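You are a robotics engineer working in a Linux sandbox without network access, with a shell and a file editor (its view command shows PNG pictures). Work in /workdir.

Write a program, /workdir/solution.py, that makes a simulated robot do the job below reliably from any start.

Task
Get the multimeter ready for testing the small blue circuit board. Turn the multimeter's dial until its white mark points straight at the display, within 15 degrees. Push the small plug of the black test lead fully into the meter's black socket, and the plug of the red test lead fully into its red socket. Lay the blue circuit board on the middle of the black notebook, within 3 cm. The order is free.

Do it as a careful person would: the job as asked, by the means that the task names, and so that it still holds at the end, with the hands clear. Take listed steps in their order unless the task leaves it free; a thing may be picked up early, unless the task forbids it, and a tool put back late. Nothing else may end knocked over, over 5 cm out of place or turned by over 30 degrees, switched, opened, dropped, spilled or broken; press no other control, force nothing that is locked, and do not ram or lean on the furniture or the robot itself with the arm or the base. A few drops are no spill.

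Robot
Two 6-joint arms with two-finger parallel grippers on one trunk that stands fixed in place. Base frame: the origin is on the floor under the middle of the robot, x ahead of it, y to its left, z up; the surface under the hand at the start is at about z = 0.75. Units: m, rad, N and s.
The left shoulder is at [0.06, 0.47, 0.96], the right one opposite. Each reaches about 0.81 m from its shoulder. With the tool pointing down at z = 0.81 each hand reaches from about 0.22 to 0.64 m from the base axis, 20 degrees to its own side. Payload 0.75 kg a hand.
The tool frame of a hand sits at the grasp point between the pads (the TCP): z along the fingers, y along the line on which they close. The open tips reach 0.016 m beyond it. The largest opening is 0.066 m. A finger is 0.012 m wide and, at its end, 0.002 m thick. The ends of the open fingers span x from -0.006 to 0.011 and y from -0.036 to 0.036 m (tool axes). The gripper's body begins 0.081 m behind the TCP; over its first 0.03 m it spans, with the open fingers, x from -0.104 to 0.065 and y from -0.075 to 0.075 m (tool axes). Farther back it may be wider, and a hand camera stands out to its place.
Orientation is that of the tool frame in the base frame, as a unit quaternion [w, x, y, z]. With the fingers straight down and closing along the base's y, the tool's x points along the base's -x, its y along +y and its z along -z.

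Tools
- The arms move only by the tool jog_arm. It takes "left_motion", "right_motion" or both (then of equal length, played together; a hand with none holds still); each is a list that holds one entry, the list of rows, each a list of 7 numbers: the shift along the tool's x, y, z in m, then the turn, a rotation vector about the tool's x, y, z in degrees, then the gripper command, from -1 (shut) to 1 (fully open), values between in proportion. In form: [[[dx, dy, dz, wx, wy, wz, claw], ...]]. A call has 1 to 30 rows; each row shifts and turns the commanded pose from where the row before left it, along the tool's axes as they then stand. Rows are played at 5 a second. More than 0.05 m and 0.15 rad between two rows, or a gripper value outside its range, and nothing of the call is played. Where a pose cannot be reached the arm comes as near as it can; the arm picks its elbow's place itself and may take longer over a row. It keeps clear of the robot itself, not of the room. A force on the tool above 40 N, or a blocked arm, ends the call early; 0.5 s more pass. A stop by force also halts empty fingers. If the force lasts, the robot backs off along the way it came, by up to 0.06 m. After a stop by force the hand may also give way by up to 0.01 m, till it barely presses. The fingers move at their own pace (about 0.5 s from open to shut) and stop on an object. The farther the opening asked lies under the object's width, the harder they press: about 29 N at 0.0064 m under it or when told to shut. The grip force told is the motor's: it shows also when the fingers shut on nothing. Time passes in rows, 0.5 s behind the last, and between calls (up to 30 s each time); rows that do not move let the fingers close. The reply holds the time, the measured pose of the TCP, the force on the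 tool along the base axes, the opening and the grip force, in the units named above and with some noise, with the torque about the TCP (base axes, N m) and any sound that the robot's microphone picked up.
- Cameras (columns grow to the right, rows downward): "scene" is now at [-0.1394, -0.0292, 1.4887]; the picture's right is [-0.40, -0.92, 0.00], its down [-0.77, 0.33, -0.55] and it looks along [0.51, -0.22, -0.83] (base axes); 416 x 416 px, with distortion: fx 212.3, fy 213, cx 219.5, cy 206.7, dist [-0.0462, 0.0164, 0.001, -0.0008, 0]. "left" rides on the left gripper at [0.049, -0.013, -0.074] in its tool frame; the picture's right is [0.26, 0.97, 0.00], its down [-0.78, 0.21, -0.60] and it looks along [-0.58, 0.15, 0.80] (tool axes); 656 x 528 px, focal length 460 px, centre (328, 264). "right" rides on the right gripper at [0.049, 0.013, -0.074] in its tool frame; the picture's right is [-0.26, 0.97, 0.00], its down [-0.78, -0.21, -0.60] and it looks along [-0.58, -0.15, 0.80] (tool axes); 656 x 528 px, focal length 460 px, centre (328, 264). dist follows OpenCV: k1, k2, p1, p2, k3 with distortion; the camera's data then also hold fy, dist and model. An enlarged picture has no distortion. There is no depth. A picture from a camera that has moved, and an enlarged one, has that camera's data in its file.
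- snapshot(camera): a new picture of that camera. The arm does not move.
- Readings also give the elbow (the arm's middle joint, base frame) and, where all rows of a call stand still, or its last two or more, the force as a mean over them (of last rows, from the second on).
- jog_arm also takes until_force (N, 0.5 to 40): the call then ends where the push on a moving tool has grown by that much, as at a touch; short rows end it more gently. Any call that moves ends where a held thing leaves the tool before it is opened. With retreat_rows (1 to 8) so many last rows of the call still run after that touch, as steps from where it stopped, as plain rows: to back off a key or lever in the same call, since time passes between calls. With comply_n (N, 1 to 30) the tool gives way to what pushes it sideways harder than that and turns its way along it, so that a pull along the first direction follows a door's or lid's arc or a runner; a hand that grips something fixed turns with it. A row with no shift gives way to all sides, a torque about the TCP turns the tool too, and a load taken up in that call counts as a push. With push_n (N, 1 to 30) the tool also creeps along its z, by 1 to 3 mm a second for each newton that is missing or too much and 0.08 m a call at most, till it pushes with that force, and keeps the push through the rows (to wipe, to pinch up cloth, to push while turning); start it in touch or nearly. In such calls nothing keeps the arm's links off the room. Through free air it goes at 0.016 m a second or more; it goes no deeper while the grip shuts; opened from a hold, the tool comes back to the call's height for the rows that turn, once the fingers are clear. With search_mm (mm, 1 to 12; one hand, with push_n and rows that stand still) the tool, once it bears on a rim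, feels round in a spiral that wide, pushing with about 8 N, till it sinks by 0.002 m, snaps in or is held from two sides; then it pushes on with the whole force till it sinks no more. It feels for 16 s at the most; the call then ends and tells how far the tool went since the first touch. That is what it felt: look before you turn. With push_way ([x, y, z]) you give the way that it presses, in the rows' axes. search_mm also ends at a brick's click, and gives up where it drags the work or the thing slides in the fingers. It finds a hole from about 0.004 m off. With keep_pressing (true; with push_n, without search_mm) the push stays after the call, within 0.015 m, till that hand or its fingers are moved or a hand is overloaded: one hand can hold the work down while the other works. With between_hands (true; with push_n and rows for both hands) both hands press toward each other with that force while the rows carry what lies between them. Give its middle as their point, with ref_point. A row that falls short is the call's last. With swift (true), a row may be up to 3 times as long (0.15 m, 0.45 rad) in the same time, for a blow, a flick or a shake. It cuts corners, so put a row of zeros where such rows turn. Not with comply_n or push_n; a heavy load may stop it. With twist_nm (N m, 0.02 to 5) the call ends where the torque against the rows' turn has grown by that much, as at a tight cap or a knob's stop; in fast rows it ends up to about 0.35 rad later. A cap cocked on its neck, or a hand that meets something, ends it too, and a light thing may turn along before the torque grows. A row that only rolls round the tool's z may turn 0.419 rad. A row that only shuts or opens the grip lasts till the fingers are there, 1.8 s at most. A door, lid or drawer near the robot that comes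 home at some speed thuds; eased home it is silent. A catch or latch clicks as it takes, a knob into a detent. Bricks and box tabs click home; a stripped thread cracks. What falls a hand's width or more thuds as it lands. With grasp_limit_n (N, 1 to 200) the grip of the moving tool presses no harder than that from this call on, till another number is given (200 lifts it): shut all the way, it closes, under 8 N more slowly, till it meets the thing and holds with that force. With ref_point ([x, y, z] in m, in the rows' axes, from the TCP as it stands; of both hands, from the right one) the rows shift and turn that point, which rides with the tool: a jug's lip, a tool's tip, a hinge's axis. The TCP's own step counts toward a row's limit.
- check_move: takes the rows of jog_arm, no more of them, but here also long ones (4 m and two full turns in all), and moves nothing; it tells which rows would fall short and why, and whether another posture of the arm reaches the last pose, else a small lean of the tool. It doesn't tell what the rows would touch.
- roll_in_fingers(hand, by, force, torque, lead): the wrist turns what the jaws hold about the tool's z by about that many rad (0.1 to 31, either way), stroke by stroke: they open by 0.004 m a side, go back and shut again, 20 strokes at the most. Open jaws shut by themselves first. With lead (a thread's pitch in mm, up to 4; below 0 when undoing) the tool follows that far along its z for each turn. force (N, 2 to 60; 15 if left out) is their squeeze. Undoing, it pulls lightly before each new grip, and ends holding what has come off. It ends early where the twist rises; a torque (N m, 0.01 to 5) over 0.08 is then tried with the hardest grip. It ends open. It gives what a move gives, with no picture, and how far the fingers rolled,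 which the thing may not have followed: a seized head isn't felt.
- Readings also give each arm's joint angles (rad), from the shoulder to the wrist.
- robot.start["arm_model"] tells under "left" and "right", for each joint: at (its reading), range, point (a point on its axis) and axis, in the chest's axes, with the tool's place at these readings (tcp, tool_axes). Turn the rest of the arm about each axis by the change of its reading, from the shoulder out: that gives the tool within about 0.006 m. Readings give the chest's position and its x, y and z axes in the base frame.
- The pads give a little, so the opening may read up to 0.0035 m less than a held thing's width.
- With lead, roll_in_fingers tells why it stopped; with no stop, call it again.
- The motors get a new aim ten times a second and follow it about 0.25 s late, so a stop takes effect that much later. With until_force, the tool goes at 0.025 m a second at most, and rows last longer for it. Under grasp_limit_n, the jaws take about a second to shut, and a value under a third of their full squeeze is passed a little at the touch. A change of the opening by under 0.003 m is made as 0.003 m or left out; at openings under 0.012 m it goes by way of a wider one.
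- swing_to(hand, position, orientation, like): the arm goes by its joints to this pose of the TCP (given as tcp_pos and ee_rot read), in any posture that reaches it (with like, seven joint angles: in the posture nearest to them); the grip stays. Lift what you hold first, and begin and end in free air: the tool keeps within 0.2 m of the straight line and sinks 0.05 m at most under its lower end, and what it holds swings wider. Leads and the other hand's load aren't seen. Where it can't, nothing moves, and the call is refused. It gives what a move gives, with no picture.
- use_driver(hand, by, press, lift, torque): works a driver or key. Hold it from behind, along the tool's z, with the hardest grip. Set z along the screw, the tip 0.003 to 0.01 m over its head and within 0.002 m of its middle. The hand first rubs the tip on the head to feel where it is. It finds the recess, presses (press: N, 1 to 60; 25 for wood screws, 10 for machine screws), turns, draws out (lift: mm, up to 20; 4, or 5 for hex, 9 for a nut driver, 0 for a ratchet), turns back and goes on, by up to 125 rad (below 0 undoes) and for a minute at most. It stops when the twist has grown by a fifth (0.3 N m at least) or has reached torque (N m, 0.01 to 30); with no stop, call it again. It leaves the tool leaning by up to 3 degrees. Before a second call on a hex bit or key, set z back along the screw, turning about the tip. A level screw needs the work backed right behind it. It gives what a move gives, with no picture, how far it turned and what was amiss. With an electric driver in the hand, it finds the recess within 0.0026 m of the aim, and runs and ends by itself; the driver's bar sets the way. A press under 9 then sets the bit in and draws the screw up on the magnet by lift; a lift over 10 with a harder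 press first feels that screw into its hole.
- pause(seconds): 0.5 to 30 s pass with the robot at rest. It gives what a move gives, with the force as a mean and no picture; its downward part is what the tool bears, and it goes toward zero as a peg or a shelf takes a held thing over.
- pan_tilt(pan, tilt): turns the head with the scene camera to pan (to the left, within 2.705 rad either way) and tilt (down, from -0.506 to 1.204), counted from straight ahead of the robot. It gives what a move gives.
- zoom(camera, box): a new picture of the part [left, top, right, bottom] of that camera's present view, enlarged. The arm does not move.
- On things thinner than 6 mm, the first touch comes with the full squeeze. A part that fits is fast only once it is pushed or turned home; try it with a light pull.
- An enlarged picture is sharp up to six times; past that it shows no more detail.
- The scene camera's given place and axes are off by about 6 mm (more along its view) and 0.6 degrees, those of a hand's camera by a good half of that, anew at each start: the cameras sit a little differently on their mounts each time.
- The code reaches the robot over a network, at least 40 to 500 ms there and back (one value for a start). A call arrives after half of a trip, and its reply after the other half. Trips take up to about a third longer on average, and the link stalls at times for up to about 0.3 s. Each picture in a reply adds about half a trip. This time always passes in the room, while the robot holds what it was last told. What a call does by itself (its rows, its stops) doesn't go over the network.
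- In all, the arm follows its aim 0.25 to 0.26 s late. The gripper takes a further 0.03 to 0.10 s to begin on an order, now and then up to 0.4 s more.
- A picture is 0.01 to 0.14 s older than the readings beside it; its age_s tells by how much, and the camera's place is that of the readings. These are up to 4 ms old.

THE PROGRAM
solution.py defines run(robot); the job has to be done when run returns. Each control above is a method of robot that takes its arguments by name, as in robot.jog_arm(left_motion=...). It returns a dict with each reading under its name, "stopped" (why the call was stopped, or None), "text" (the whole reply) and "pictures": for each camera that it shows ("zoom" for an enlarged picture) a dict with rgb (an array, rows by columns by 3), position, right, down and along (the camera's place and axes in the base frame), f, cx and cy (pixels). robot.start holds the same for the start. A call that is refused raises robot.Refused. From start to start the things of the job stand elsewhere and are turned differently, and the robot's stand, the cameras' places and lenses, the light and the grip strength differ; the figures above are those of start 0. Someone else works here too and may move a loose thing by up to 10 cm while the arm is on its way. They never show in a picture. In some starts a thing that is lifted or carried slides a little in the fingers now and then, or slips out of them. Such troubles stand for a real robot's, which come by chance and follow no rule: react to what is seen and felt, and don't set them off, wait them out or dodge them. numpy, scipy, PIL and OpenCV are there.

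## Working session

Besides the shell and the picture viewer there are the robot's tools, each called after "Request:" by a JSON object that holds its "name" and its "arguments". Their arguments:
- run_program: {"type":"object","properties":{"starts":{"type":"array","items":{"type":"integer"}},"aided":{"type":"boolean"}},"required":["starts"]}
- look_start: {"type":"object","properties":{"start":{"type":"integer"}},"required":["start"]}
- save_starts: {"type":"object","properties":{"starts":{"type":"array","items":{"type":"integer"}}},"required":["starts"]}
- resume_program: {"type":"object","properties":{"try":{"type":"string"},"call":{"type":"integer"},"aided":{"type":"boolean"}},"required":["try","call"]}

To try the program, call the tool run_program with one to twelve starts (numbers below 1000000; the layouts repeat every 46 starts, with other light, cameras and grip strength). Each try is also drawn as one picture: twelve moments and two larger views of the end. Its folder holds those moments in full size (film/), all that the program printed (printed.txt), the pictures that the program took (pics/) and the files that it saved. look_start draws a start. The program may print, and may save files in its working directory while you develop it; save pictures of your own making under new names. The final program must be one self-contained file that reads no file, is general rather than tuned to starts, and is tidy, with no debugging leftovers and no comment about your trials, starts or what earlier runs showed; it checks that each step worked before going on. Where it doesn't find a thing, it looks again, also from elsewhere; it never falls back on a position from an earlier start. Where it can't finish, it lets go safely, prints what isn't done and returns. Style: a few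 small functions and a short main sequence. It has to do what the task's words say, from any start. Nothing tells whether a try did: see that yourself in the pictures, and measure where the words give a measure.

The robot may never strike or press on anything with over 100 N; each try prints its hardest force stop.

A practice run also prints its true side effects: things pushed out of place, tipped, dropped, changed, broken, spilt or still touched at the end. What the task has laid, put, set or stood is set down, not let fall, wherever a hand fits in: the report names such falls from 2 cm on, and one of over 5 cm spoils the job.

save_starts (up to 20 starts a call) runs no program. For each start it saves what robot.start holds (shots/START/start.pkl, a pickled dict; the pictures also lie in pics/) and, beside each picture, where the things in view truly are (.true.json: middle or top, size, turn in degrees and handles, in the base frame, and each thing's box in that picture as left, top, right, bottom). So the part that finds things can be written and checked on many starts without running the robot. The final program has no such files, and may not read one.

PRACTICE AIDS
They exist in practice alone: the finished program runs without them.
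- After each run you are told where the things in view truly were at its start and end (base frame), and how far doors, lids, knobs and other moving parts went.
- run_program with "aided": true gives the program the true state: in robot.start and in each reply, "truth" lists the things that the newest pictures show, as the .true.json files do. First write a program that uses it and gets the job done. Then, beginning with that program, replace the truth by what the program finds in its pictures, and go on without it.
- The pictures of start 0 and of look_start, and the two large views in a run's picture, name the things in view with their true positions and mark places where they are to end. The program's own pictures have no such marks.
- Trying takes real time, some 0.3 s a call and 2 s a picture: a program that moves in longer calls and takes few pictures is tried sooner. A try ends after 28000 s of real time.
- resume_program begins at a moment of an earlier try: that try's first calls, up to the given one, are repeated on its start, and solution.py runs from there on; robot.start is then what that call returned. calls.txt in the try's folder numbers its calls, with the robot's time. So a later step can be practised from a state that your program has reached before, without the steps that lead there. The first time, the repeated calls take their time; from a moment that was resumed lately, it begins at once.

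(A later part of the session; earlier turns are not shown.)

View /workdir/pics/m.png

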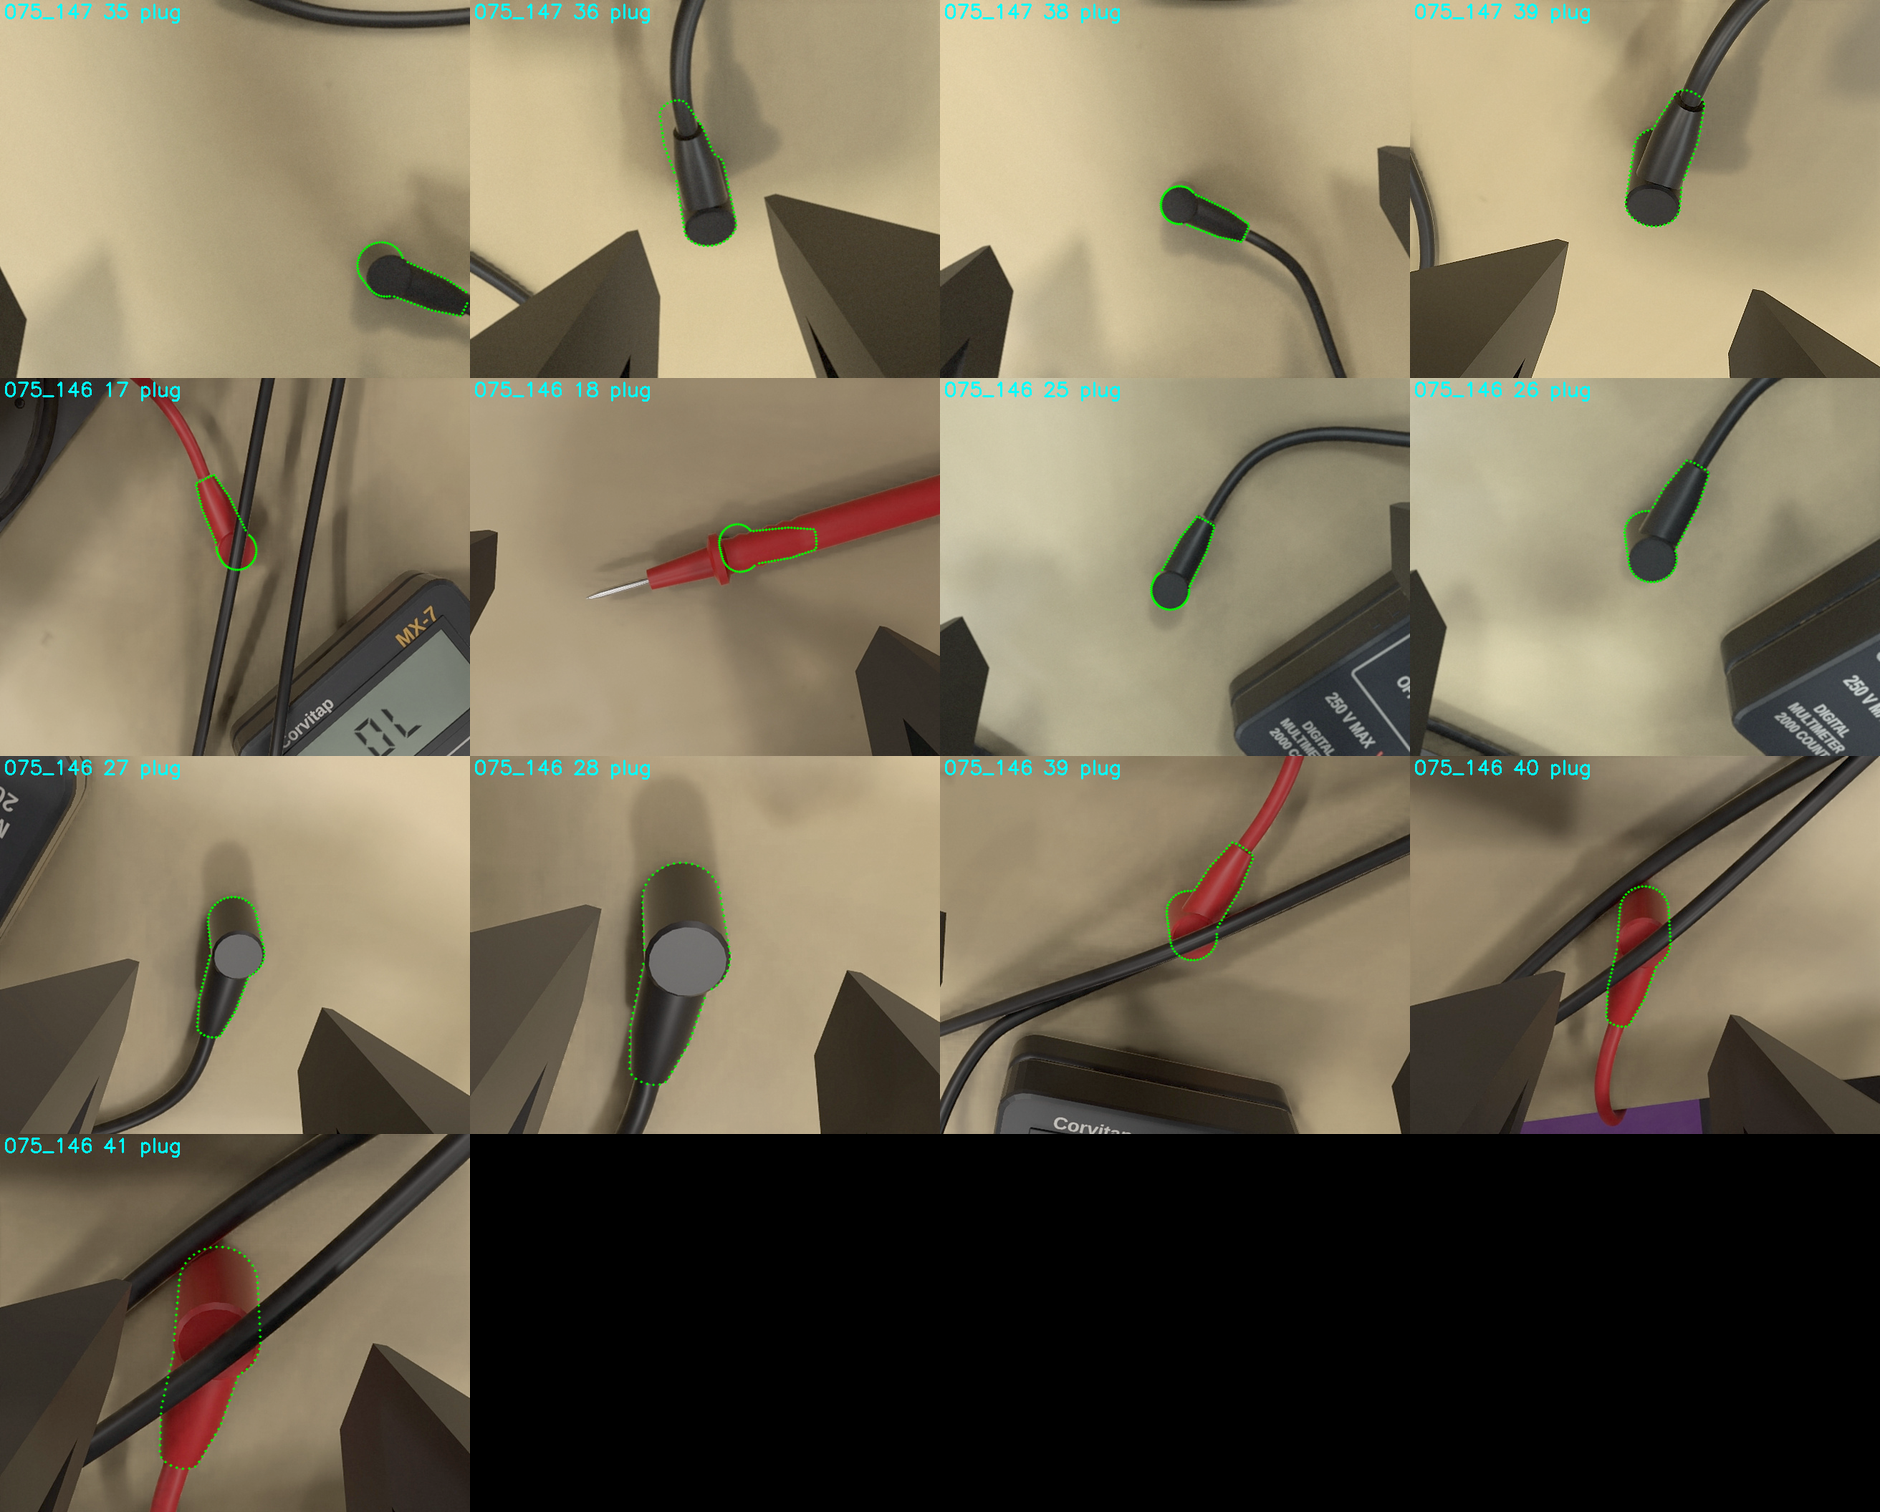

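Request:
{"name": "run_program", "arguments": {"starts": [149,150,151,152,153,154,155,156,157,158,159,160], "aided": true}}

```text
start 149: the program ran to its end; ended at 413 s after 240 calls; force stops 0; side effects: none; picture: runs/076_start149/film.png
truly, at the start (base frame, m): range dial middle [0.352, 0.102, 0.78], turned to 45.0 degrees (shut 0.0, open 270.0); multimeter middle [0.348, 0.103, 0.763], turned 76.0 degrees; salvaged circuit board middle [0.346, -0.042, 0.754], turned -86.0 degrees; notebook middle [0.563, -0.056, 0.756], turned 89.0 degrees; spare circuit board middle [0.37, -0.19, 0.754], turned -90.0 degrees; test probe middle [0.292, -0.21, 0.755], turned -89.0 degrees; test probe middle [0.35, 0.24, 0.756], turned -90.0 degrees; case screw middle [0.516, 0.097, 0.756], turned -50.0 degrees; case screw middle [0.502, 0.107, 0.756], turned 50.0 degrees; glass fuse middle [0.492, -0.253, 0.757], turned -98.0 degrees; test lead middle [0.193, 0.001, 0.712]; test lead middle [0.324, 0.301, 0.753]; screw tray middle [0.525, 0.1, 0.756], turned -94.0 degrees; case screw middle [0.529, 0.106, 0.756], turned 5.0 degrees; case screw middle [0.544, 0.094, 0.756], turned -10.0 degrees; small battery middle [0.479, 0.188, 0.759], turned -78.0 degrees
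truly, at the end (base frame, m): range dial middle [0.353, 0.105, 0.78], turned to 135.0 degrees (shut 0.0, open 270.0); test lead plug middle [0.405, 0.112, 0.784], turned -106.0 degrees; multimeter middle [0.349, 0.107, 0.763], turned 75.0 degrees; test lead plug middle [0.387, 0.115, 0.784], turned -60.0 degrees; salvaged circuit board middle [0.554, -0.054, 0.767], turned -141.0 degrees; notebook middle [0.563, -0.056, 0.756], turned 89.0 degrees; steel parts dish middle [0.3, -0.43, 0.771], turned -90.0 degrees; test lead middle [0.355, 0.265, 0.756]; test probe middle [0.352, 0.24, 0.755], turned -89.0 degrees; test probe middle [0.292, -0.21, 0.755], turned -89.0 degrees; ruler middle [0.426, -0.31, 0.751], turned -90.0 degrees; spare circuit board middle [0.37, -0.19, 0.754], turned -90.0 degrees; small battery middle [0.461, 0.246, 0.759], turned -87.0 degrees; power resistor middle [0.486, -0.358, 0.758], turned -84.0 degrees; small battery middle [0.495, 0.245, 0.759], turned -91.0 degrees; glass fuse middle [0.492, -0.253, 0.757], turned -98.0 degrees
truly, parts that move: range dial turns from 0 (shut) to 270 (open) degrees: 45 at the start, 44.6 to 135 on the way, 135 at the end
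All done.
PLAN red 0.18 left flip 0 tilt 12 swing -45
PUSH left 0.057 22 True
PLAN black 1.19 left flip 0 tilt 2 swing 0
PUSH left 0.092 10 True
PUSH left 0.093 10 True
PUSH left 0.085 6 True

start 150: the program ran to its end; ended at 433 s after 203 calls; force stops 0; side effects: none; picture: runs/076_start150/film.png
truly, at the start (base frame, m): range dial middle [0.442, -0.011, 0.78], turned to 45.0 degrees (shut 0.0, open 270.0); test lead plug middle [0.391, -0.122, 0.757], turned 53.0 degrees; multimeter middle [0.442, -0.007, 0.763], turned -1.0 degrees; salvaged circuit board middle [0.435, -0.119, 0.754], turned 0.0 degrees; notebook middle [0.64, -0.118, 0.756], turned 94.0 degrees; test lead middle [0.323, -0.005, 0.753]; test lead middle [0.351, 0.17, 0.752]; test probe middle [0.342, -0.26, 0.755], turned -90.0 degrees; test probe middle [0.402, 0.19, 0.755], turned -90.0 degrees; spare circuit board middle [0.42, -0.24, 0.754], turned -90.0 degrees; small battery middle [0.529, 0.138, 0.759], turned -78.0 degrees; small battery middle [0.511, 0.196, 0.759], turned -87.0 degrees; case screw middle [0.552, 0.058, 0.756], turned 50.0 degrees; case screw middle [0.566, 0.047, 0.756], turned -50.0 degrees; ruler middle [0.476, -0.36, 0.751], turned -90.0 degrees; small battery middle [0.545, 0.195, 0.759], turned -91.0 degrees
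truly, at the end (base frame, m): range dial middle [0.438, -0.016, 0.78], turned to 135.0 degrees (shut 0.0, open 270.0); test lead plug middle [0.447, -0.069, 0.784], turned 58.0 degrees; multimeter middle [0.438, -0.012, 0.763], turned -2.0 degrees; test lead plug middle [0.448, -0.046, 0.784], turned -61.0 degrees; salvaged circuit board middle [0.639, -0.115, 0.767], turned 34.0 degrees; notebook middle [0.639, -0.119, 0.756], turned 94.0 degrees; test probe middle [0.342, -0.26, 0.755], turned -90.0 degrees; steel parts dish middle [0.35, -0.48, 0.771], turned -90.0 degrees; spare circuit board middle [0.42, -0.24, 0.754], turned -90.0 degrees; test lead middle [0.367, 0.165, 0.756]; test probe middle [0.402, 0.19, 0.755], turned -90.0 degrees; ruler middle [0.476, -0.36, 0.751], turned -90.0 degrees; small battery middle [0.511, 0.196, 0.759], turned -87.0 degrees; glass fuse middle [0.542, -0.302, 0.757], turned -98.0 degrees; power resistor middle [0.536, -0.408, 0.758], turned -84.0 degrees; small battery middle [0.545, 0.195, 0.759], turned -91.0 degrees
truly, parts that move: range dial turns from 0 (shut) to 270 (open) degrees: 45 at the start, 43.7 to 136.3 on the way, 135 at the end
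All done.
PLAN black 0.41 right flip 180 tilt 12 swing -30
PUSH right 0.066 18 True
PLAN red 1.55 left flip 180 tilt 32 swing 30
PUSH left 0.055 6 True

start 151: the program ran to its end; ended at 653 s after 299 calls; force stops 0; side effects: none; picture: runs/076_start151/film.png
truly, at the start (base frame, m): range dial middle [0.417, -0.006, 0.78], turned to 45.0 degrees (shut 0.0, open 270.0); multimeter middle [0.416, -0.002, 0.763], turned 12.0 degrees; test lead plug middle [0.34, 0.116, 0.757], turned -165.0 degrees; salvaged circuit board middle [0.401, -0.131, 0.754], turned 86.0 degrees; notebook middle [0.626, -0.076, 0.756], turned 14.0 degrees; test probe middle [0.34, -0.21, 0.756], turned -90.0 degrees; spare circuit board middle [0.42, -0.19, 0.754], turned -90.0 degrees; test probe middle [0.398, 0.24, 0.755], turned -90.0 degrees; test lead middle [0.417, 0.245, 0.753]; ruler middle [0.476, -0.31, 0.751], turned -90.0 degrees; glass fuse middle [0.542, -0.253, 0.757], turned -98.0 degrees; small battery middle [0.529, 0.188, 0.759], turned -78.0 degrees; small battery middle [0.511, 0.246, 0.759], turned -87.0 degrees; steel parts dish middle [0.35, -0.43, 0.771], turned -90.0 degrees; blown fuse middle [0.582, -0.254, 0.757], turned -88.0 degrees; power resistor middle [0.536, -0.358, 0.758], turned -84.0 degrees
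truly, at the end (base frame, m): range dial middle [0.39, -0.007, 0.78], turned to 135.0 degrees (shut 0.0, open 270.0); test lead plug middle [0.398, -0.058, 0.784], turned 27.0 degrees; multimeter middle [0.39, -0.003, 0.763], turned -1.0 degrees; test lead plug middle [0.404, -0.036, 0.784], turned -100.0 degrees; salvaged circuit board middle [0.616, -0.081, 0.767], turned 123.0 degrees; notebook middle [0.626, -0.076, 0.756], turned 14.0 degrees; steel parts dish middle [0.35, -0.43, 0.771], turned -90.0 degrees; test probe middle [0.338, -0.209, 0.756], turned -86.0 degrees; test probe middle [0.398, 0.24, 0.755], turned -90.0 degrees; test lead middle [0.413, 0.23, 0.757]; spare circuit board middle [0.42, -0.19, 0.754], turned -90.0 degrees; ruler middle [0.476, -0.31, 0.751], turned -90.0 degrees; small battery middle [0.511, 0.246, 0.759], turned -87.0 degrees; power resistor middle [0.536, -0.358, 0.758], turned -84.0 degrees; small battery middle [0.545, 0.245, 0.759], turned -91.0 degrees; glass fuse middle [0.542, -0.253, 0.757], turned -98.0 degrees
truly, parts that move: range dial turns from 0 (shut) to 270 (open) degrees: 45 at the start, 44.5 to 135.1 on the way, 135 at the end
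Trouble: the right arm was stopped: stopped in row 10 (right hand): the held thing left the tool; the commanded pose is now the measured one.
Trouble: the multimeter is not where it was seen.
All done.
STOP right [7.9 4.7 0.3] 0.089 stopped in row 10 (right hand
PLAN black 1.04 right flip 0 tilt -10 swing -60
PUSH right 0.063 10 True
PLAN red 0.74 left flip 180 tilt 32 swing 15
STOPOVER
PLAN red 0.75 left flip 180 tilt 32 swing 15
PLAN red 0.64 right flip 0 tilt 12 swing 0
PUSH right 0.07 18 True

start 152: the program ran to its end; ended at 434 s after 208 calls; force stops 0; side effects: none; picture: runs/076_start152/film.png
truly, at the start (base frame, m): range dial middle [0.351, 0.092, 0.78], turned to 45.0 degrees (shut 0.0, open 270.0); multimeter middle [0.351, 0.096, 0.763], turned 7.0 degrees; salvaged circuit board middle [0.249, -0.098, 0.754], turned -24.0 degrees; notebook middle [0.583, -0.069, 0.756], turned -90.0 degrees; test lead middle [0.287, 0.109, 0.752]; spare circuit board middle [0.37, -0.19, 0.754], turned -90.0 degrees; test probe middle [0.292, -0.21, 0.755], turned -90.0 degrees; test probe middle [0.351, 0.24, 0.756], turned -90.0 degrees; small battery middle [0.479, 0.188, 0.759], turned -78.0 degrees; case screw middle [0.502, 0.108, 0.756], turned 50.0 degrees; glass fuse middle [0.492, -0.252, 0.757], turned -98.0 degrees; ruler middle [0.426, -0.31, 0.751], turned -90.0 degrees; case screw middle [0.516, 0.097, 0.756], turned -50.0 degrees; small battery middle [0.461, 0.246, 0.759], turned -87.0 degrees; case screw middle [0.529, 0.106, 0.756], turned 5.0 degrees; screw tray middle [0.525, 0.1, 0.756], turned -94.0 degrees
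truly, at the end (base frame, m): range dial middle [0.349, 0.096, 0.78], turned to 135.0 degrees (shut 0.0, open 270.0); test lead plug middle [0.363, 0.047, 0.784], turned 33.0 degrees; multimeter middle [0.348, 0.1, 0.763], turned 6.0 degrees; test lead plug middle [0.366, 0.07, 0.784], turned -83.0 degrees; salvaged circuit board middle [0.582, -0.072, 0.767], turned -145.0 degrees; notebook middle [0.583, -0.069, 0.756], turned -90.0 degrees; steel parts dish middle [0.3, -0.43, 0.771], turned -90.0 degrees; test probe middle [0.351, 0.24, 0.756], turned -90.0 degrees; test probe middle [0.294, -0.169, 0.755], turned -95.0 degrees; test lead middle [0.291, 0.143, 0.757]; spare circuit board middle [0.37, -0.19, 0.754], turned -90.0 degrees; ruler middle [0.426, -0.31, 0.751], turned -90.0 degrees; small battery middle [0.461, 0.246, 0.759], turned -87.0 degrees; power resistor middle [0.486, -0.358, 0.758], turned -84.0 degrees; small battery middle [0.495, 0.245, 0.759], turned -91.0 degrees; glass fuse middle [0.492, -0.252, 0.757], turned -98.0 degrees
truly, parts that move: range dial turns from 0 (shut) to 270 (open) degrees: 45 at the start, 44.2 to 135 on the way, 135 at the end
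All done.
PLAN black 0.82 left flip 180 tilt 2 swing -60
PUSH left 0.067 10 True
PLAN red 2.2 left flip 180 tilt 2 swing 0
PUSH left 0.086 10 True

start 153: the program ran to its end; ended at 400 s after 191 calls; force stops 0; side effects: none; picture: runs/076_start153/film.png
truly, at the start (base frame, m): range dial middle [0.39, 0.098, 0.78], turned to 45.0 degrees (shut 0.0, open 270.0); test lead plug middle [0.39, -0.032, 0.757], turned -31.0 degrees; multimeter middle [0.391, 0.094, 0.763], turned -172.0 degrees; salvaged circuit board middle [0.401, -0.128, 0.754], turned 135.0 degrees; notebook middle [0.619, -0.065, 0.756], turned 1.0 degrees; test probe middle [0.342, -0.21, 0.755], turned -89.0 degrees; spare circuit board middle [0.42, -0.19, 0.754], turned -90.0 degrees; test lead middle [0.345, 0.168, 0.755]; test probe middle [0.402, 0.24, 0.755], turned -90.0 degrees; test lead middle [0.249, 0.016, 0.723]; ruler middle [0.476, -0.31, 0.751], turned -90.0 degrees; small battery middle [0.529, 0.188, 0.759], turned -78.0 degrees; small battery middle [0.511, 0.246, 0.759], turned -87.0 degrees; case screw middle [0.552, 0.107, 0.756], turned 50.0 degrees; glass fuse middle [0.542, -0.253, 0.757], turned -98.0 degrees; case screw middle [0.566, 0.097, 0.756], turned -50.0 degrees
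truly, at the end (base frame, m): range dial middle [0.389, 0.102, 0.78], turned to 135.0 degrees (shut 0.0, open 270.0); test lead plug middle [0.363, 0.146, 0.784], turned 8.0 degrees; multimeter middle [0.39, 0.098, 0.763], turned -171.0 degrees; test lead plug middle [0.37, 0.128, 0.784], turned 84.0 degrees; salvaged circuit board middle [0.616, -0.065, 0.767], turned 127.0 degrees; notebook middle [0.619, -0.065, 0.756], turned 1.0 degrees; steel parts dish middle [0.35, -0.43, 0.771], turned -90.0 degrees; test probe middle [0.342, -0.21, 0.755], turned -89.0 degrees; test lead middle [0.332, 0.185, 0.755]; test probe middle [0.402, 0.24, 0.755], turned -90.0 degrees; spare circuit board middle [0.42, -0.19, 0.754], turned -90.0 degrees; ruler middle [0.476, -0.31, 0.751], turned -90.0 degrees; small battery middle [0.511, 0.246, 0.759], turned -87.0 degrees; power resistor middle [0.536, -0.358, 0.758], turned -84.0 degrees; glass fuse middle [0.542, -0.253, 0.757], turned -98.0 degrees; small battery middle [0.545, 0.245, 0.759], turned -91.0 degrees
truly, parts that move: range dial turns from 0 (shut) to 270 (open) degrees: 45 at the start, 44.2 to 135.6 on the way, 135 at the end
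All done.
PLAN red 0.65 left flip 0 tilt 2 swing -15
PUSH left 0.13 10 True
PLAN black 2.23 left flip 180 tilt 12 swing 90
PUSH left 0.166 10 True

start 154: the program ran to its end; ended at 409 s after 217 calls; force stops 0; side effects: none; picture: runs/076_start154/film.png
truly, at the start (base frame, m): range dial middle [0.456, 0.066, 0.78], turned to 45.0 degrees (shut 0.0, open 270.0); multimeter middle [0.457, 0.07, 0.763], turned -21.0 degrees; test lead plug middle [0.36, 0.056, 0.757], turned 179.0 degrees; salvaged circuit board middle [0.448, -0.077, 0.754], turned 137.0 degrees; notebook middle [0.632, -0.077, 0.756], turned -1.0 degrees; test probe middle [0.391, -0.21, 0.756], turned -90.0 degrees; test lead middle [0.413, 0.198, 0.759]; spare circuit board middle [0.47, -0.19, 0.754], turned -90.0 degrees; test probe middle [0.452, 0.24, 0.755], turned -90.0 degrees; test lead middle [0.272, -0.046, 0.681]; small battery middle [0.579, 0.188, 0.759], turned -78.0 degrees; small battery middle [0.561, 0.246, 0.759], turned -87.0 degrees; case screw middle [0.602, 0.108, 0.756], turned 50.0 degrees; ruler middle [0.526, -0.31, 0.751], turned -90.0 degrees; case screw middle [0.616, 0.097, 0.756], turned -50.0 degrees; steel parts dish middle [0.4, -0.43, 0.771], turned -90.0 degrees
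truly, at the end (base frame, m): range dial middle [0.453, 0.064, 0.78], turned to 135.0 degrees (shut 0.0, open 270.0); test lead plug middle [0.449, 0.009, 0.784], turned 58.0 degrees; multimeter middle [0.455, 0.068, 0.763], turned -18.0 degrees; test lead plug middle [0.452, 0.031, 0.784], turned -35.0 degrees; salvaged circuit board middle [0.627, -0.077, 0.767], turned 122.0 degrees; notebook middle [0.632, -0.077, 0.756], turned -1.0 degrees; steel parts dish middle [0.4, -0.43, 0.771], turned -90.0 degrees; test probe middle [0.392, -0.21, 0.755], turned -89.0 degrees; test lead middle [0.422, 0.201, 0.762]; test probe middle [0.452, 0.24, 0.755], turned -90.0 degrees; spare circuit board middle [0.47, -0.19, 0.754], turned -90.0 degrees; ruler middle [0.526, -0.31, 0.751], turned -90.0 degrees; test lead middle [0.298, -0.043, 0.716]; small battery middle [0.561, 0.246, 0.759], turned -87.0 degrees; small battery middle [0.595, 0.245, 0.759], turned -91.0 degrees; glass fuse middle [0.592, -0.252, 0.757], turned -98.0 degrees
truly, parts that move: range dial turns from 0 (shut) to 270 (open) degrees: 45 at the start, 44.4 to 135 on the way, 135 at the end
All done.
PLAN red 1.02 left flip 180 tilt 22 swing 45
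PUSH left 0.068 14 True
PUSH left 0.074 10 True
PLAN black 0.78 right flip 180 tilt 32 swing -15
PUSH right 0.073 6 True

start 155: the program ran to its end; ended at 475 s after 225 calls; force stops 0; side effects: none; picture: runs/076_start155/film.png
truly, at the start (base frame, m): range dial middle [0.376, -0.046, 0.78], turned to 45.0 degrees (shut 0.0, open 270.0); multimeter middle [0.377, -0.042, 0.763], turned -12.0 degrees; salvaged circuit board middle [0.385, -0.175, 0.754], turned -126.0 degrees; notebook middle [0.603, -0.114, 0.756], turned 174.0 degrees; test probe middle [0.348, 0.19, 0.755], turned -90.0 degrees; test lead middle [0.242, 0.12, 0.748]; small battery middle [0.479, 0.138, 0.759], turned -78.0 degrees; case screw middle [0.502, 0.058, 0.756], turned 50.0 degrees; ruler middle [0.426, -0.36, 0.751], turned -90.0 degrees; small battery middle [0.461, 0.196, 0.759], turned -87.0 degrees; case screw middle [0.516, 0.047, 0.756], turned -50.0 degrees; glass fuse middle [0.492, -0.302, 0.757], turned -98.0 degrees; power resistor middle [0.486, -0.408, 0.758], turned -84.0 degrees; case screw middle [0.529, 0.056, 0.756], turned 5.0 degrees; screw tray middle [0.525, 0.05, 0.756], turned -94.0 degrees; spare circuit board middle [0.37, -0.24, 0.754], turned -90.0 degrees
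truly, at the end (base frame, m): range dial middle [0.378, -0.041, 0.78], turned to 135.0 degrees (shut 0.0, open 270.0); test lead plug middle [0.381, -0.096, 0.784], turned 63.0 degrees; multimeter middle [0.379, -0.037, 0.763], turned -10.0 degrees; test lead plug middle [0.382, -0.074, 0.784], turned -41.0 degrees; salvaged circuit board middle [0.596, -0.116, 0.767], turned -146.0 degrees; notebook middle [0.603, -0.114, 0.756], turned 174.0 degrees; test probe middle [0.295, -0.262, 0.755], turned -99.0 degrees; spare circuit board middle [0.37, -0.24, 0.754], turned -90.0 degrees; steel parts dish middle [0.3, -0.48, 0.771], turned -90.0 degrees; test probe middle [0.348, 0.19, 0.755], turned -90.0 degrees; ruler middle [0.426, -0.36, 0.751], turned -90.0 degrees; test lead middle [0.273, 0.098, 0.755]; glass fuse middle [0.492, -0.302, 0.757], turned -98.0 degrees; power resistor middle [0.486, -0.408, 0.758], turned -84.0 degrees; small battery middle [0.461, 0.196, 0.759], turned -87.0 degrees; test lead middle [0.211, -0.088, 0.734]
truly, parts that move: range dial turns from 0 (shut) to 270 (open) degrees: 45 at the start, 44.4 to 135.1 on the way, 135 at the end
All done.
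PLAN red 0.91 right flip 0 tilt 22 swing 60
PUSH right 0.077 10 True
PLAN black 0.37 right flip 0 tilt 22 swing None
STOPOVER
PLAN black 0.26 right flip 180 tilt 12 swing -15
PUSH right 0.141 6 True

start 156: the program ran to its end; ended at 358 s after 199 calls; force stops 0; side effects: none; picture: runs/076_start156/film.png
truly, at the start (base frame, m): range dial middle [0.363, 0.082, 0.78], turned to 45.0 degrees (shut 0.0, open 270.0); multimeter middle [0.361, 0.085, 0.763], turned 33.0 degrees; salvaged circuit board middle [0.377, -0.037, 0.754], turned -62.0 degrees; notebook middle [0.579, -0.075, 0.756], turned 91.0 degrees; spare circuit board middle [0.37, -0.14, 0.754], turned -90.0 degrees; test probe middle [0.291, -0.16, 0.756], turned -90.0 degrees; test lead middle [0.327, 0.288, 0.758]; test probe middle [0.352, 0.29, 0.755], turned -90.0 degrees; small battery middle [0.479, 0.238, 0.759], turned -78.0 degrees; case screw middle [0.502, 0.157, 0.756], turned 50.0 degrees; case screw middle [0.516, 0.147, 0.756], turned -50.0 degrees; small battery middle [0.461, 0.296, 0.759], turned -87.0 degrees; screw tray middle [0.525, 0.15, 0.756], turned -94.0 degrees; case screw middle [0.529, 0.156, 0.756], turned 5.0 degrees; glass fuse middle [0.492, -0.203, 0.757], turned -98.0 degrees; small battery middle [0.524, 0.239, 0.759], turned -98.0 degrees
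truly, at the end (base frame, m): range dial middle [0.362, 0.083, 0.78], turned to 135.0 degrees (shut 0.0, open 270.0); test lead plug middle [0.398, 0.044, 0.784], turned 76.0 degrees; multimeter middle [0.36, 0.087, 0.763], turned 32.0 degrees; test lead plug middle [0.388, 0.066, 0.784], turned -53.0 degrees; salvaged circuit board middle [0.582, -0.072, 0.767], turned -51.0 degrees; notebook middle [0.579, -0.075, 0.756], turned 91.0 degrees; steel parts dish middle [0.3, -0.38, 0.771], turned -90.0 degrees; test lead middle [0.337, 0.282, 0.76]; test probe middle [0.352, 0.29, 0.755], turned -90.0 degrees; test probe middle [0.292, -0.16, 0.756], turned -90.0 degrees; ruler middle [0.426, -0.26, 0.751], turned -90.0 degrees; small battery middle [0.461, 0.296, 0.759], turned -87.0 degrees; spare circuit board middle [0.37, -0.14, 0.754], turned -90.0 degrees; small battery middle [0.479, 0.238, 0.759], turned -78.0 degrees; power resistor middle [0.486, -0.308, 0.758], turned -84.0 degrees; small battery middle [0.495, 0.295, 0.759], turned -91.0 degrees
truly, parts that move: range dial turns from 0 (shut) to 270 (open) degrees: 45 at the start, 44.3 to 135 on the way, 135 at the end
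All done.
PLAN black 0.93 left flip 0 tilt 12 swing -45
PUSH left 0.084 10 True
PLAN red 0.2 left flip 180 tilt 12 swing 0
PUSH left 0.112 22 True

start 157: the program ran to its end; ended at 496 s after 237 calls; force stops 0; side effects: none; picture: runs/076_start157/film.png
truly, at the start (base frame, m): range dial middle [0.36, 0.087, 0.78], turned to 45.0 degrees (shut 0.0, open 270.0); multimeter middle [0.359, 0.083, 0.763], turned 161.0 degrees; test lead plug middle [0.383, 0.191, 0.757], turned 154.0 degrees; salvaged circuit board middle [0.358, -0.103, 0.754], turned 160.0 degrees; notebook middle [0.593, -0.118, 0.756], turned -86.0 degrees; test lead middle [0.369, 0.25, 0.757]; test probe middle [0.348, 0.24, 0.755], turned -91.0 degrees; small battery middle [0.461, 0.246, 0.759], turned -87.0 degrees; spare circuit board middle [0.37, -0.19, 0.754], turned -90.0 degrees; small battery middle [0.479, 0.188, 0.759], turned -78.0 degrees; test probe middle [0.291, -0.21, 0.756], turned -90.0 degrees; small battery middle [0.495, 0.245, 0.759], turned -91.0 degrees; battery tray middle [0.51, 0.22, 0.758], turned -88.0 degrees; small battery middle [0.524, 0.189, 0.759], turned -98.0 degrees; glass fuse middle [0.492, -0.253, 0.757], turned -98.0 degrees; small battery middle [0.529, 0.245, 0.759], turned -95.0 degrees
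truly, at the end (base frame, m): range dial middle [0.361, 0.092, 0.78], turned to 135.0 degrees (shut 0.0, open 270.0); test lead plug middle [0.365, 0.148, 0.784], turned -94.0 degrees; multimeter middle [0.359, 0.088, 0.763], turned 160.0 degrees; test lead plug middle [0.364, 0.125, 0.784], turned 145.0 degrees; salvaged circuit board middle [0.59, -0.119, 0.767], turned 123.0 degrees; notebook middle [0.592, -0.119, 0.756], turned -86.0 degrees; steel parts dish middle [0.3, -0.43, 0.771], turned -90.0 degrees; test probe middle [0.348, 0.24, 0.755], turned -90.0 degrees; test probe middle [0.291, -0.21, 0.756], turned -90.0 degrees; test lead middle [0.372, 0.228, 0.761]; ruler middle [0.426, -0.31, 0.751], turned -90.0 degrees; spare circuit board middle [0.37, -0.19, 0.754], turned -90.0 degrees; computer power button middle [0.455, 0.547, 1.121], slid to -0.0 (shut 0.0, open 0.002); small battery middle [0.461, 0.246, 0.759], turned -87.0 degrees; power resistor middle [0.486, -0.358, 0.758], turned -84.0 degrees; glass fuse middle [0.492, -0.253, 0.757], turned -98.0 degrees
truly, parts that move: range dial turns from 0 (shut) to 270 (open) degrees: 45 at the start, 45 to 135 on the way, 135 at the end; computer power button slides from 0 (shut) to 2 (open) mm: -0 at the start, -0 to -0 on the way, -0 at the end
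All done.
SWING right [ -0. -17. -50.  -7.  89.  -4.] [ -0. -22. -13. 
PLAN red 0.48 left flip 0 tilt 12 swing 75
PUSH left 0.174 14 True
PLAN black 0.0 right flip 0 tilt 12 swing None
STOPOVER
PLAN black 2.39 left flip 180 tilt 22 swing 15
PUSH left 0.194 10 True

start 158: the program ran to its end; ended at 359 s after 200 calls; force stops 0; side effects: none; picture: runs/076_start158/film.png
truly, at the start (base frame, m): range dial middle [0.276, 0.112, 0.78], turned to 45.0 degrees (shut 0.0, open 270.0); test lead plug middle [0.375, -0.009, 0.758], turned 84.0 degrees; multimeter middle [0.277, 0.108, 0.763], turned -159.0 degrees; test lead plug middle [0.338, -0.018, 0.757], turned 131.0 degrees; salvaged circuit board middle [0.362, -0.249, 0.754], turned -135.0 degrees; notebook middle [0.594, -0.07, 0.756], turned -169.0 degrees; test probe middle [0.292, -0.21, 0.755], turned -90.0 degrees; test lead middle [0.252, 0.053, 0.752]; spare circuit board middle [0.37, -0.19, 0.754], turned -90.0 degrees; test lead middle [0.377, 0.138, 0.752]; ruler middle [0.426, -0.31, 0.751], turned -90.0 degrees; test probe middle [0.349, 0.24, 0.756], turned -90.0 degrees; glass fuse middle [0.492, -0.253, 0.757], turned -98.0 degrees; case screw middle [0.502, 0.107, 0.756], turned 50.0 degrees; small battery middle [0.479, 0.188, 0.759], turned -78.0 degrees; blown fuse middle [0.532, -0.254, 0.757], turned -88.0 degrees
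truly, at the end (base frame, m): range dial middle [0.276, 0.107, 0.78], turned to 135.0 degrees (shut 0.0, open 270.0); test lead plug middle [0.24, 0.144, 0.784], turned 22.0 degrees; multimeter middle [0.278, 0.103, 0.763], turned -157.0 degrees; test lead plug middle [0.253, 0.128, 0.784], turned 114.0 degrees; salvaged circuit board middle [0.586, -0.065, 0.767], turned -52.0 degrees; notebook middle [0.594, -0.07, 0.756], turned -169.0 degrees; steel parts dish middle [0.3, -0.43, 0.771], turned -90.0 degrees; test probe middle [0.292, -0.21, 0.755], turned -90.0 degrees; test probe middle [0.349, 0.24, 0.756], turned -90.0 degrees; spare circuit board middle [0.37, -0.19, 0.754], turned -90.0 degrees; ruler middle [0.426, -0.31, 0.751], turned -90.0 degrees; test lead middle [0.351, 0.161, 0.756]; power resistor middle [0.486, -0.358, 0.758], turned -84.0 degrees; glass fuse middle [0.492, -0.253, 0.757], turned -98.0 degrees; test lead middle [0.248, 0.065, 0.76]; small battery middle [0.479, 0.188, 0.759], turned -78.0 degrees
truly, parts that move: range dial turns from 0 (shut) to 270 (open) degrees: 45 at the start, 44.3 to 135 on the way, 135 at the end
All done.
PLAN red 0.02 left flip 0 tilt 12 swing 0
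PUSH left 0.245 10 True
PLAN black 2.0 left flip 0 tilt 12 swing 90
PUSH left 0.209 6 True

start 159: the program ran to its end; ended at 411 s after 196 calls; force stops 0; side effects: none; picture: runs/076_start159/film.png
truly, at the start (base frame, m): range dial middle [0.417, 0.073, 0.78], turned to 45.0 degrees (shut 0.0, open 270.0); test lead plug middle [0.295, -0.082, 0.757], turned 18.0 degrees; multimeter middle [0.42, 0.075, 0.763], turned -56.0 degrees; salvaged circuit board middle [0.389, -0.053, 0.754], turned 73.0 degrees; notebook middle [0.591, -0.012, 0.756], turned -5.0 degrees; test probe middle [0.398, 0.29, 0.755], turned -90.0 degrees; small battery middle [0.511, 0.296, 0.759], turned -87.0 degrees; small battery middle [0.529, 0.238, 0.759], turned -78.0 degrees; small battery middle [0.545, 0.295, 0.759], turned -91.0 degrees; test probe middle [0.34, -0.16, 0.756], turned -90.0 degrees; battery tray middle [0.56, 0.27, 0.758], turned -88.0 degrees; small battery middle [0.574, 0.239, 0.759], turned -98.0 degrees; test lead middle [0.29, 0.294, 0.737]; small battery middle [0.579, 0.295, 0.759], turned -95.0 degrees; test lead middle [0.268, 0.059, 0.753]; case screw middle [0.579, 0.156, 0.756], turned 5.0 degrees
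truly, at the end (base frame, m): range dial middle [0.414, 0.071, 0.78], turned to 135.0 degrees (shut 0.0, open 270.0); test lead plug middle [0.379, 0.028, 0.784], turned 52.0 degrees; multimeter middle [0.417, 0.073, 0.763], turned -55.0 degrees; test lead plug middle [0.397, 0.035, 0.784], turned 122.0 degrees; salvaged circuit board middle [0.583, -0.01, 0.767], turned 43.0 degrees; notebook middle [0.59, -0.013, 0.756], turned -5.0 degrees; steel parts dish middle [0.35, -0.38, 0.771], turned -90.0 degrees; test lead middle [0.334, 0.242, 0.757]; test probe middle [0.398, 0.29, 0.755], turned -90.0 degrees; test probe middle [0.339, -0.16, 0.756], turned -85.0 degrees; ruler middle [0.476, -0.26, 0.751], turned -90.0 degrees; spare circuit board middle [0.42, -0.14, 0.754], turned -90.0 degrees; test lead middle [0.28, 0.062, 0.755]; small battery middle [0.511, 0.296, 0.759], turned -87.0 degrees; power resistor middle [0.536, -0.308, 0.758], turned -84.0 degrees; small battery middle [0.529, 0.238, 0.759], turned -78.0 degrees
truly, parts that move: range dial turns from 0 (shut) to 270 (open) degrees: 45 at the start, 44.2 to 135.3 on the way, 135 at the end
All done.
PLAN black 0.83 right flip 180 tilt 12 swing 15
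PUSH right 0.037 14 True
PLAN red 2.98 left flip 0 tilt 12 swing -90
PUSH left 0.085 10 True

start 160: the program ran to its end; ended at 481 s after 214 calls; force stops 0; side effects: none; picture: runs/076_start160/film.png
truly, at the start (base frame, m): range dial middle [0.351, 0.105, 0.78], turned to 45.0 degrees (shut 0.0, open 270.0); multimeter middle [0.355, 0.104, 0.763], turned -99.0 degrees; test lead plug middle [0.355, -0.009, 0.757], turned -165.0 degrees; salvaged circuit board middle [0.351, -0.103, 0.754], turned 71.0 degrees; notebook middle [0.626, -0.069, 0.756], turned 89.0 degrees; test lead middle [0.435, 0.177, 0.753]; test probe middle [0.452, 0.24, 0.755], turned -90.0 degrees; small battery middle [0.579, 0.188, 0.759], turned -78.0 degrees; small battery middle [0.561, 0.246, 0.759], turned -87.0 degrees; case screw middle [0.602, 0.108, 0.756], turned 50.0 degrees; test probe middle [0.391, -0.21, 0.756], turned -90.0 degrees; case screw middle [0.616, 0.097, 0.756], turned -50.0 degrees; small battery middle [0.595, 0.245, 0.759], turned -91.0 degrees; screw tray middle [0.625, 0.1, 0.756], turned -94.0 degrees; case screw middle [0.629, 0.106, 0.756], turned 5.0 degrees; small battery middle [0.624, 0.189, 0.759], turned -98.0 degrees
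truly, at the end (base frame, m): range dial middle [0.35, 0.105, 0.78], turned to 135.0 degrees (shut 0.0, open 270.0); test lead plug middle [0.3, 0.091, 0.784], turned 84.0 degrees; multimeter middle [0.354, 0.105, 0.763], turned -96.0 degrees; test lead plug middle [0.32, 0.093, 0.784], turned 158.0 degrees; salvaged circuit board middle [0.614, -0.068, 0.767], turned 40.0 degrees; notebook middle [0.624, -0.07, 0.756], turned 89.0 degrees; steel parts dish middle [0.4, -0.43, 0.771], turned -90.0 degrees; test probe middle [0.39, -0.21, 0.756], turned -90.0 degrees; test probe middle [0.452, 0.24, 0.755], turned -90.0 degrees; test lead middle [0.422, 0.186, 0.755]; spare circuit board middle [0.47, -0.19, 0.754], turned -90.0 degrees; ruler middle [0.526, -0.31, 0.751], turned -90.0 degrees; small battery middle [0.561, 0.246, 0.759], turned -87.0 degrees; power resistor middle [0.586, -0.358, 0.758], turned -84.0 degrees; glass fuse middle [0.592, -0.252, 0.757], turned -98.0 degrees; small battery middle [0.595, 0.245, 0.759], turned -91.0 degrees
truly, parts that move: range dial turns from 0 (shut) to 270 (open) degrees: 45 at the start, 44.6 to 135.5 on the way, 135 at the end
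All done.
SWING right [  2. -16. -62. -21. 108.   6.] [  1. -16. -15. 
PLAN red 0.27 left flip 0 tilt 12 swing -15
PUSH left 0.167 10 True
PLAN black 2.99 right flip 0 tilt -10 swing 90
PUSH right 0.009 22 True
```

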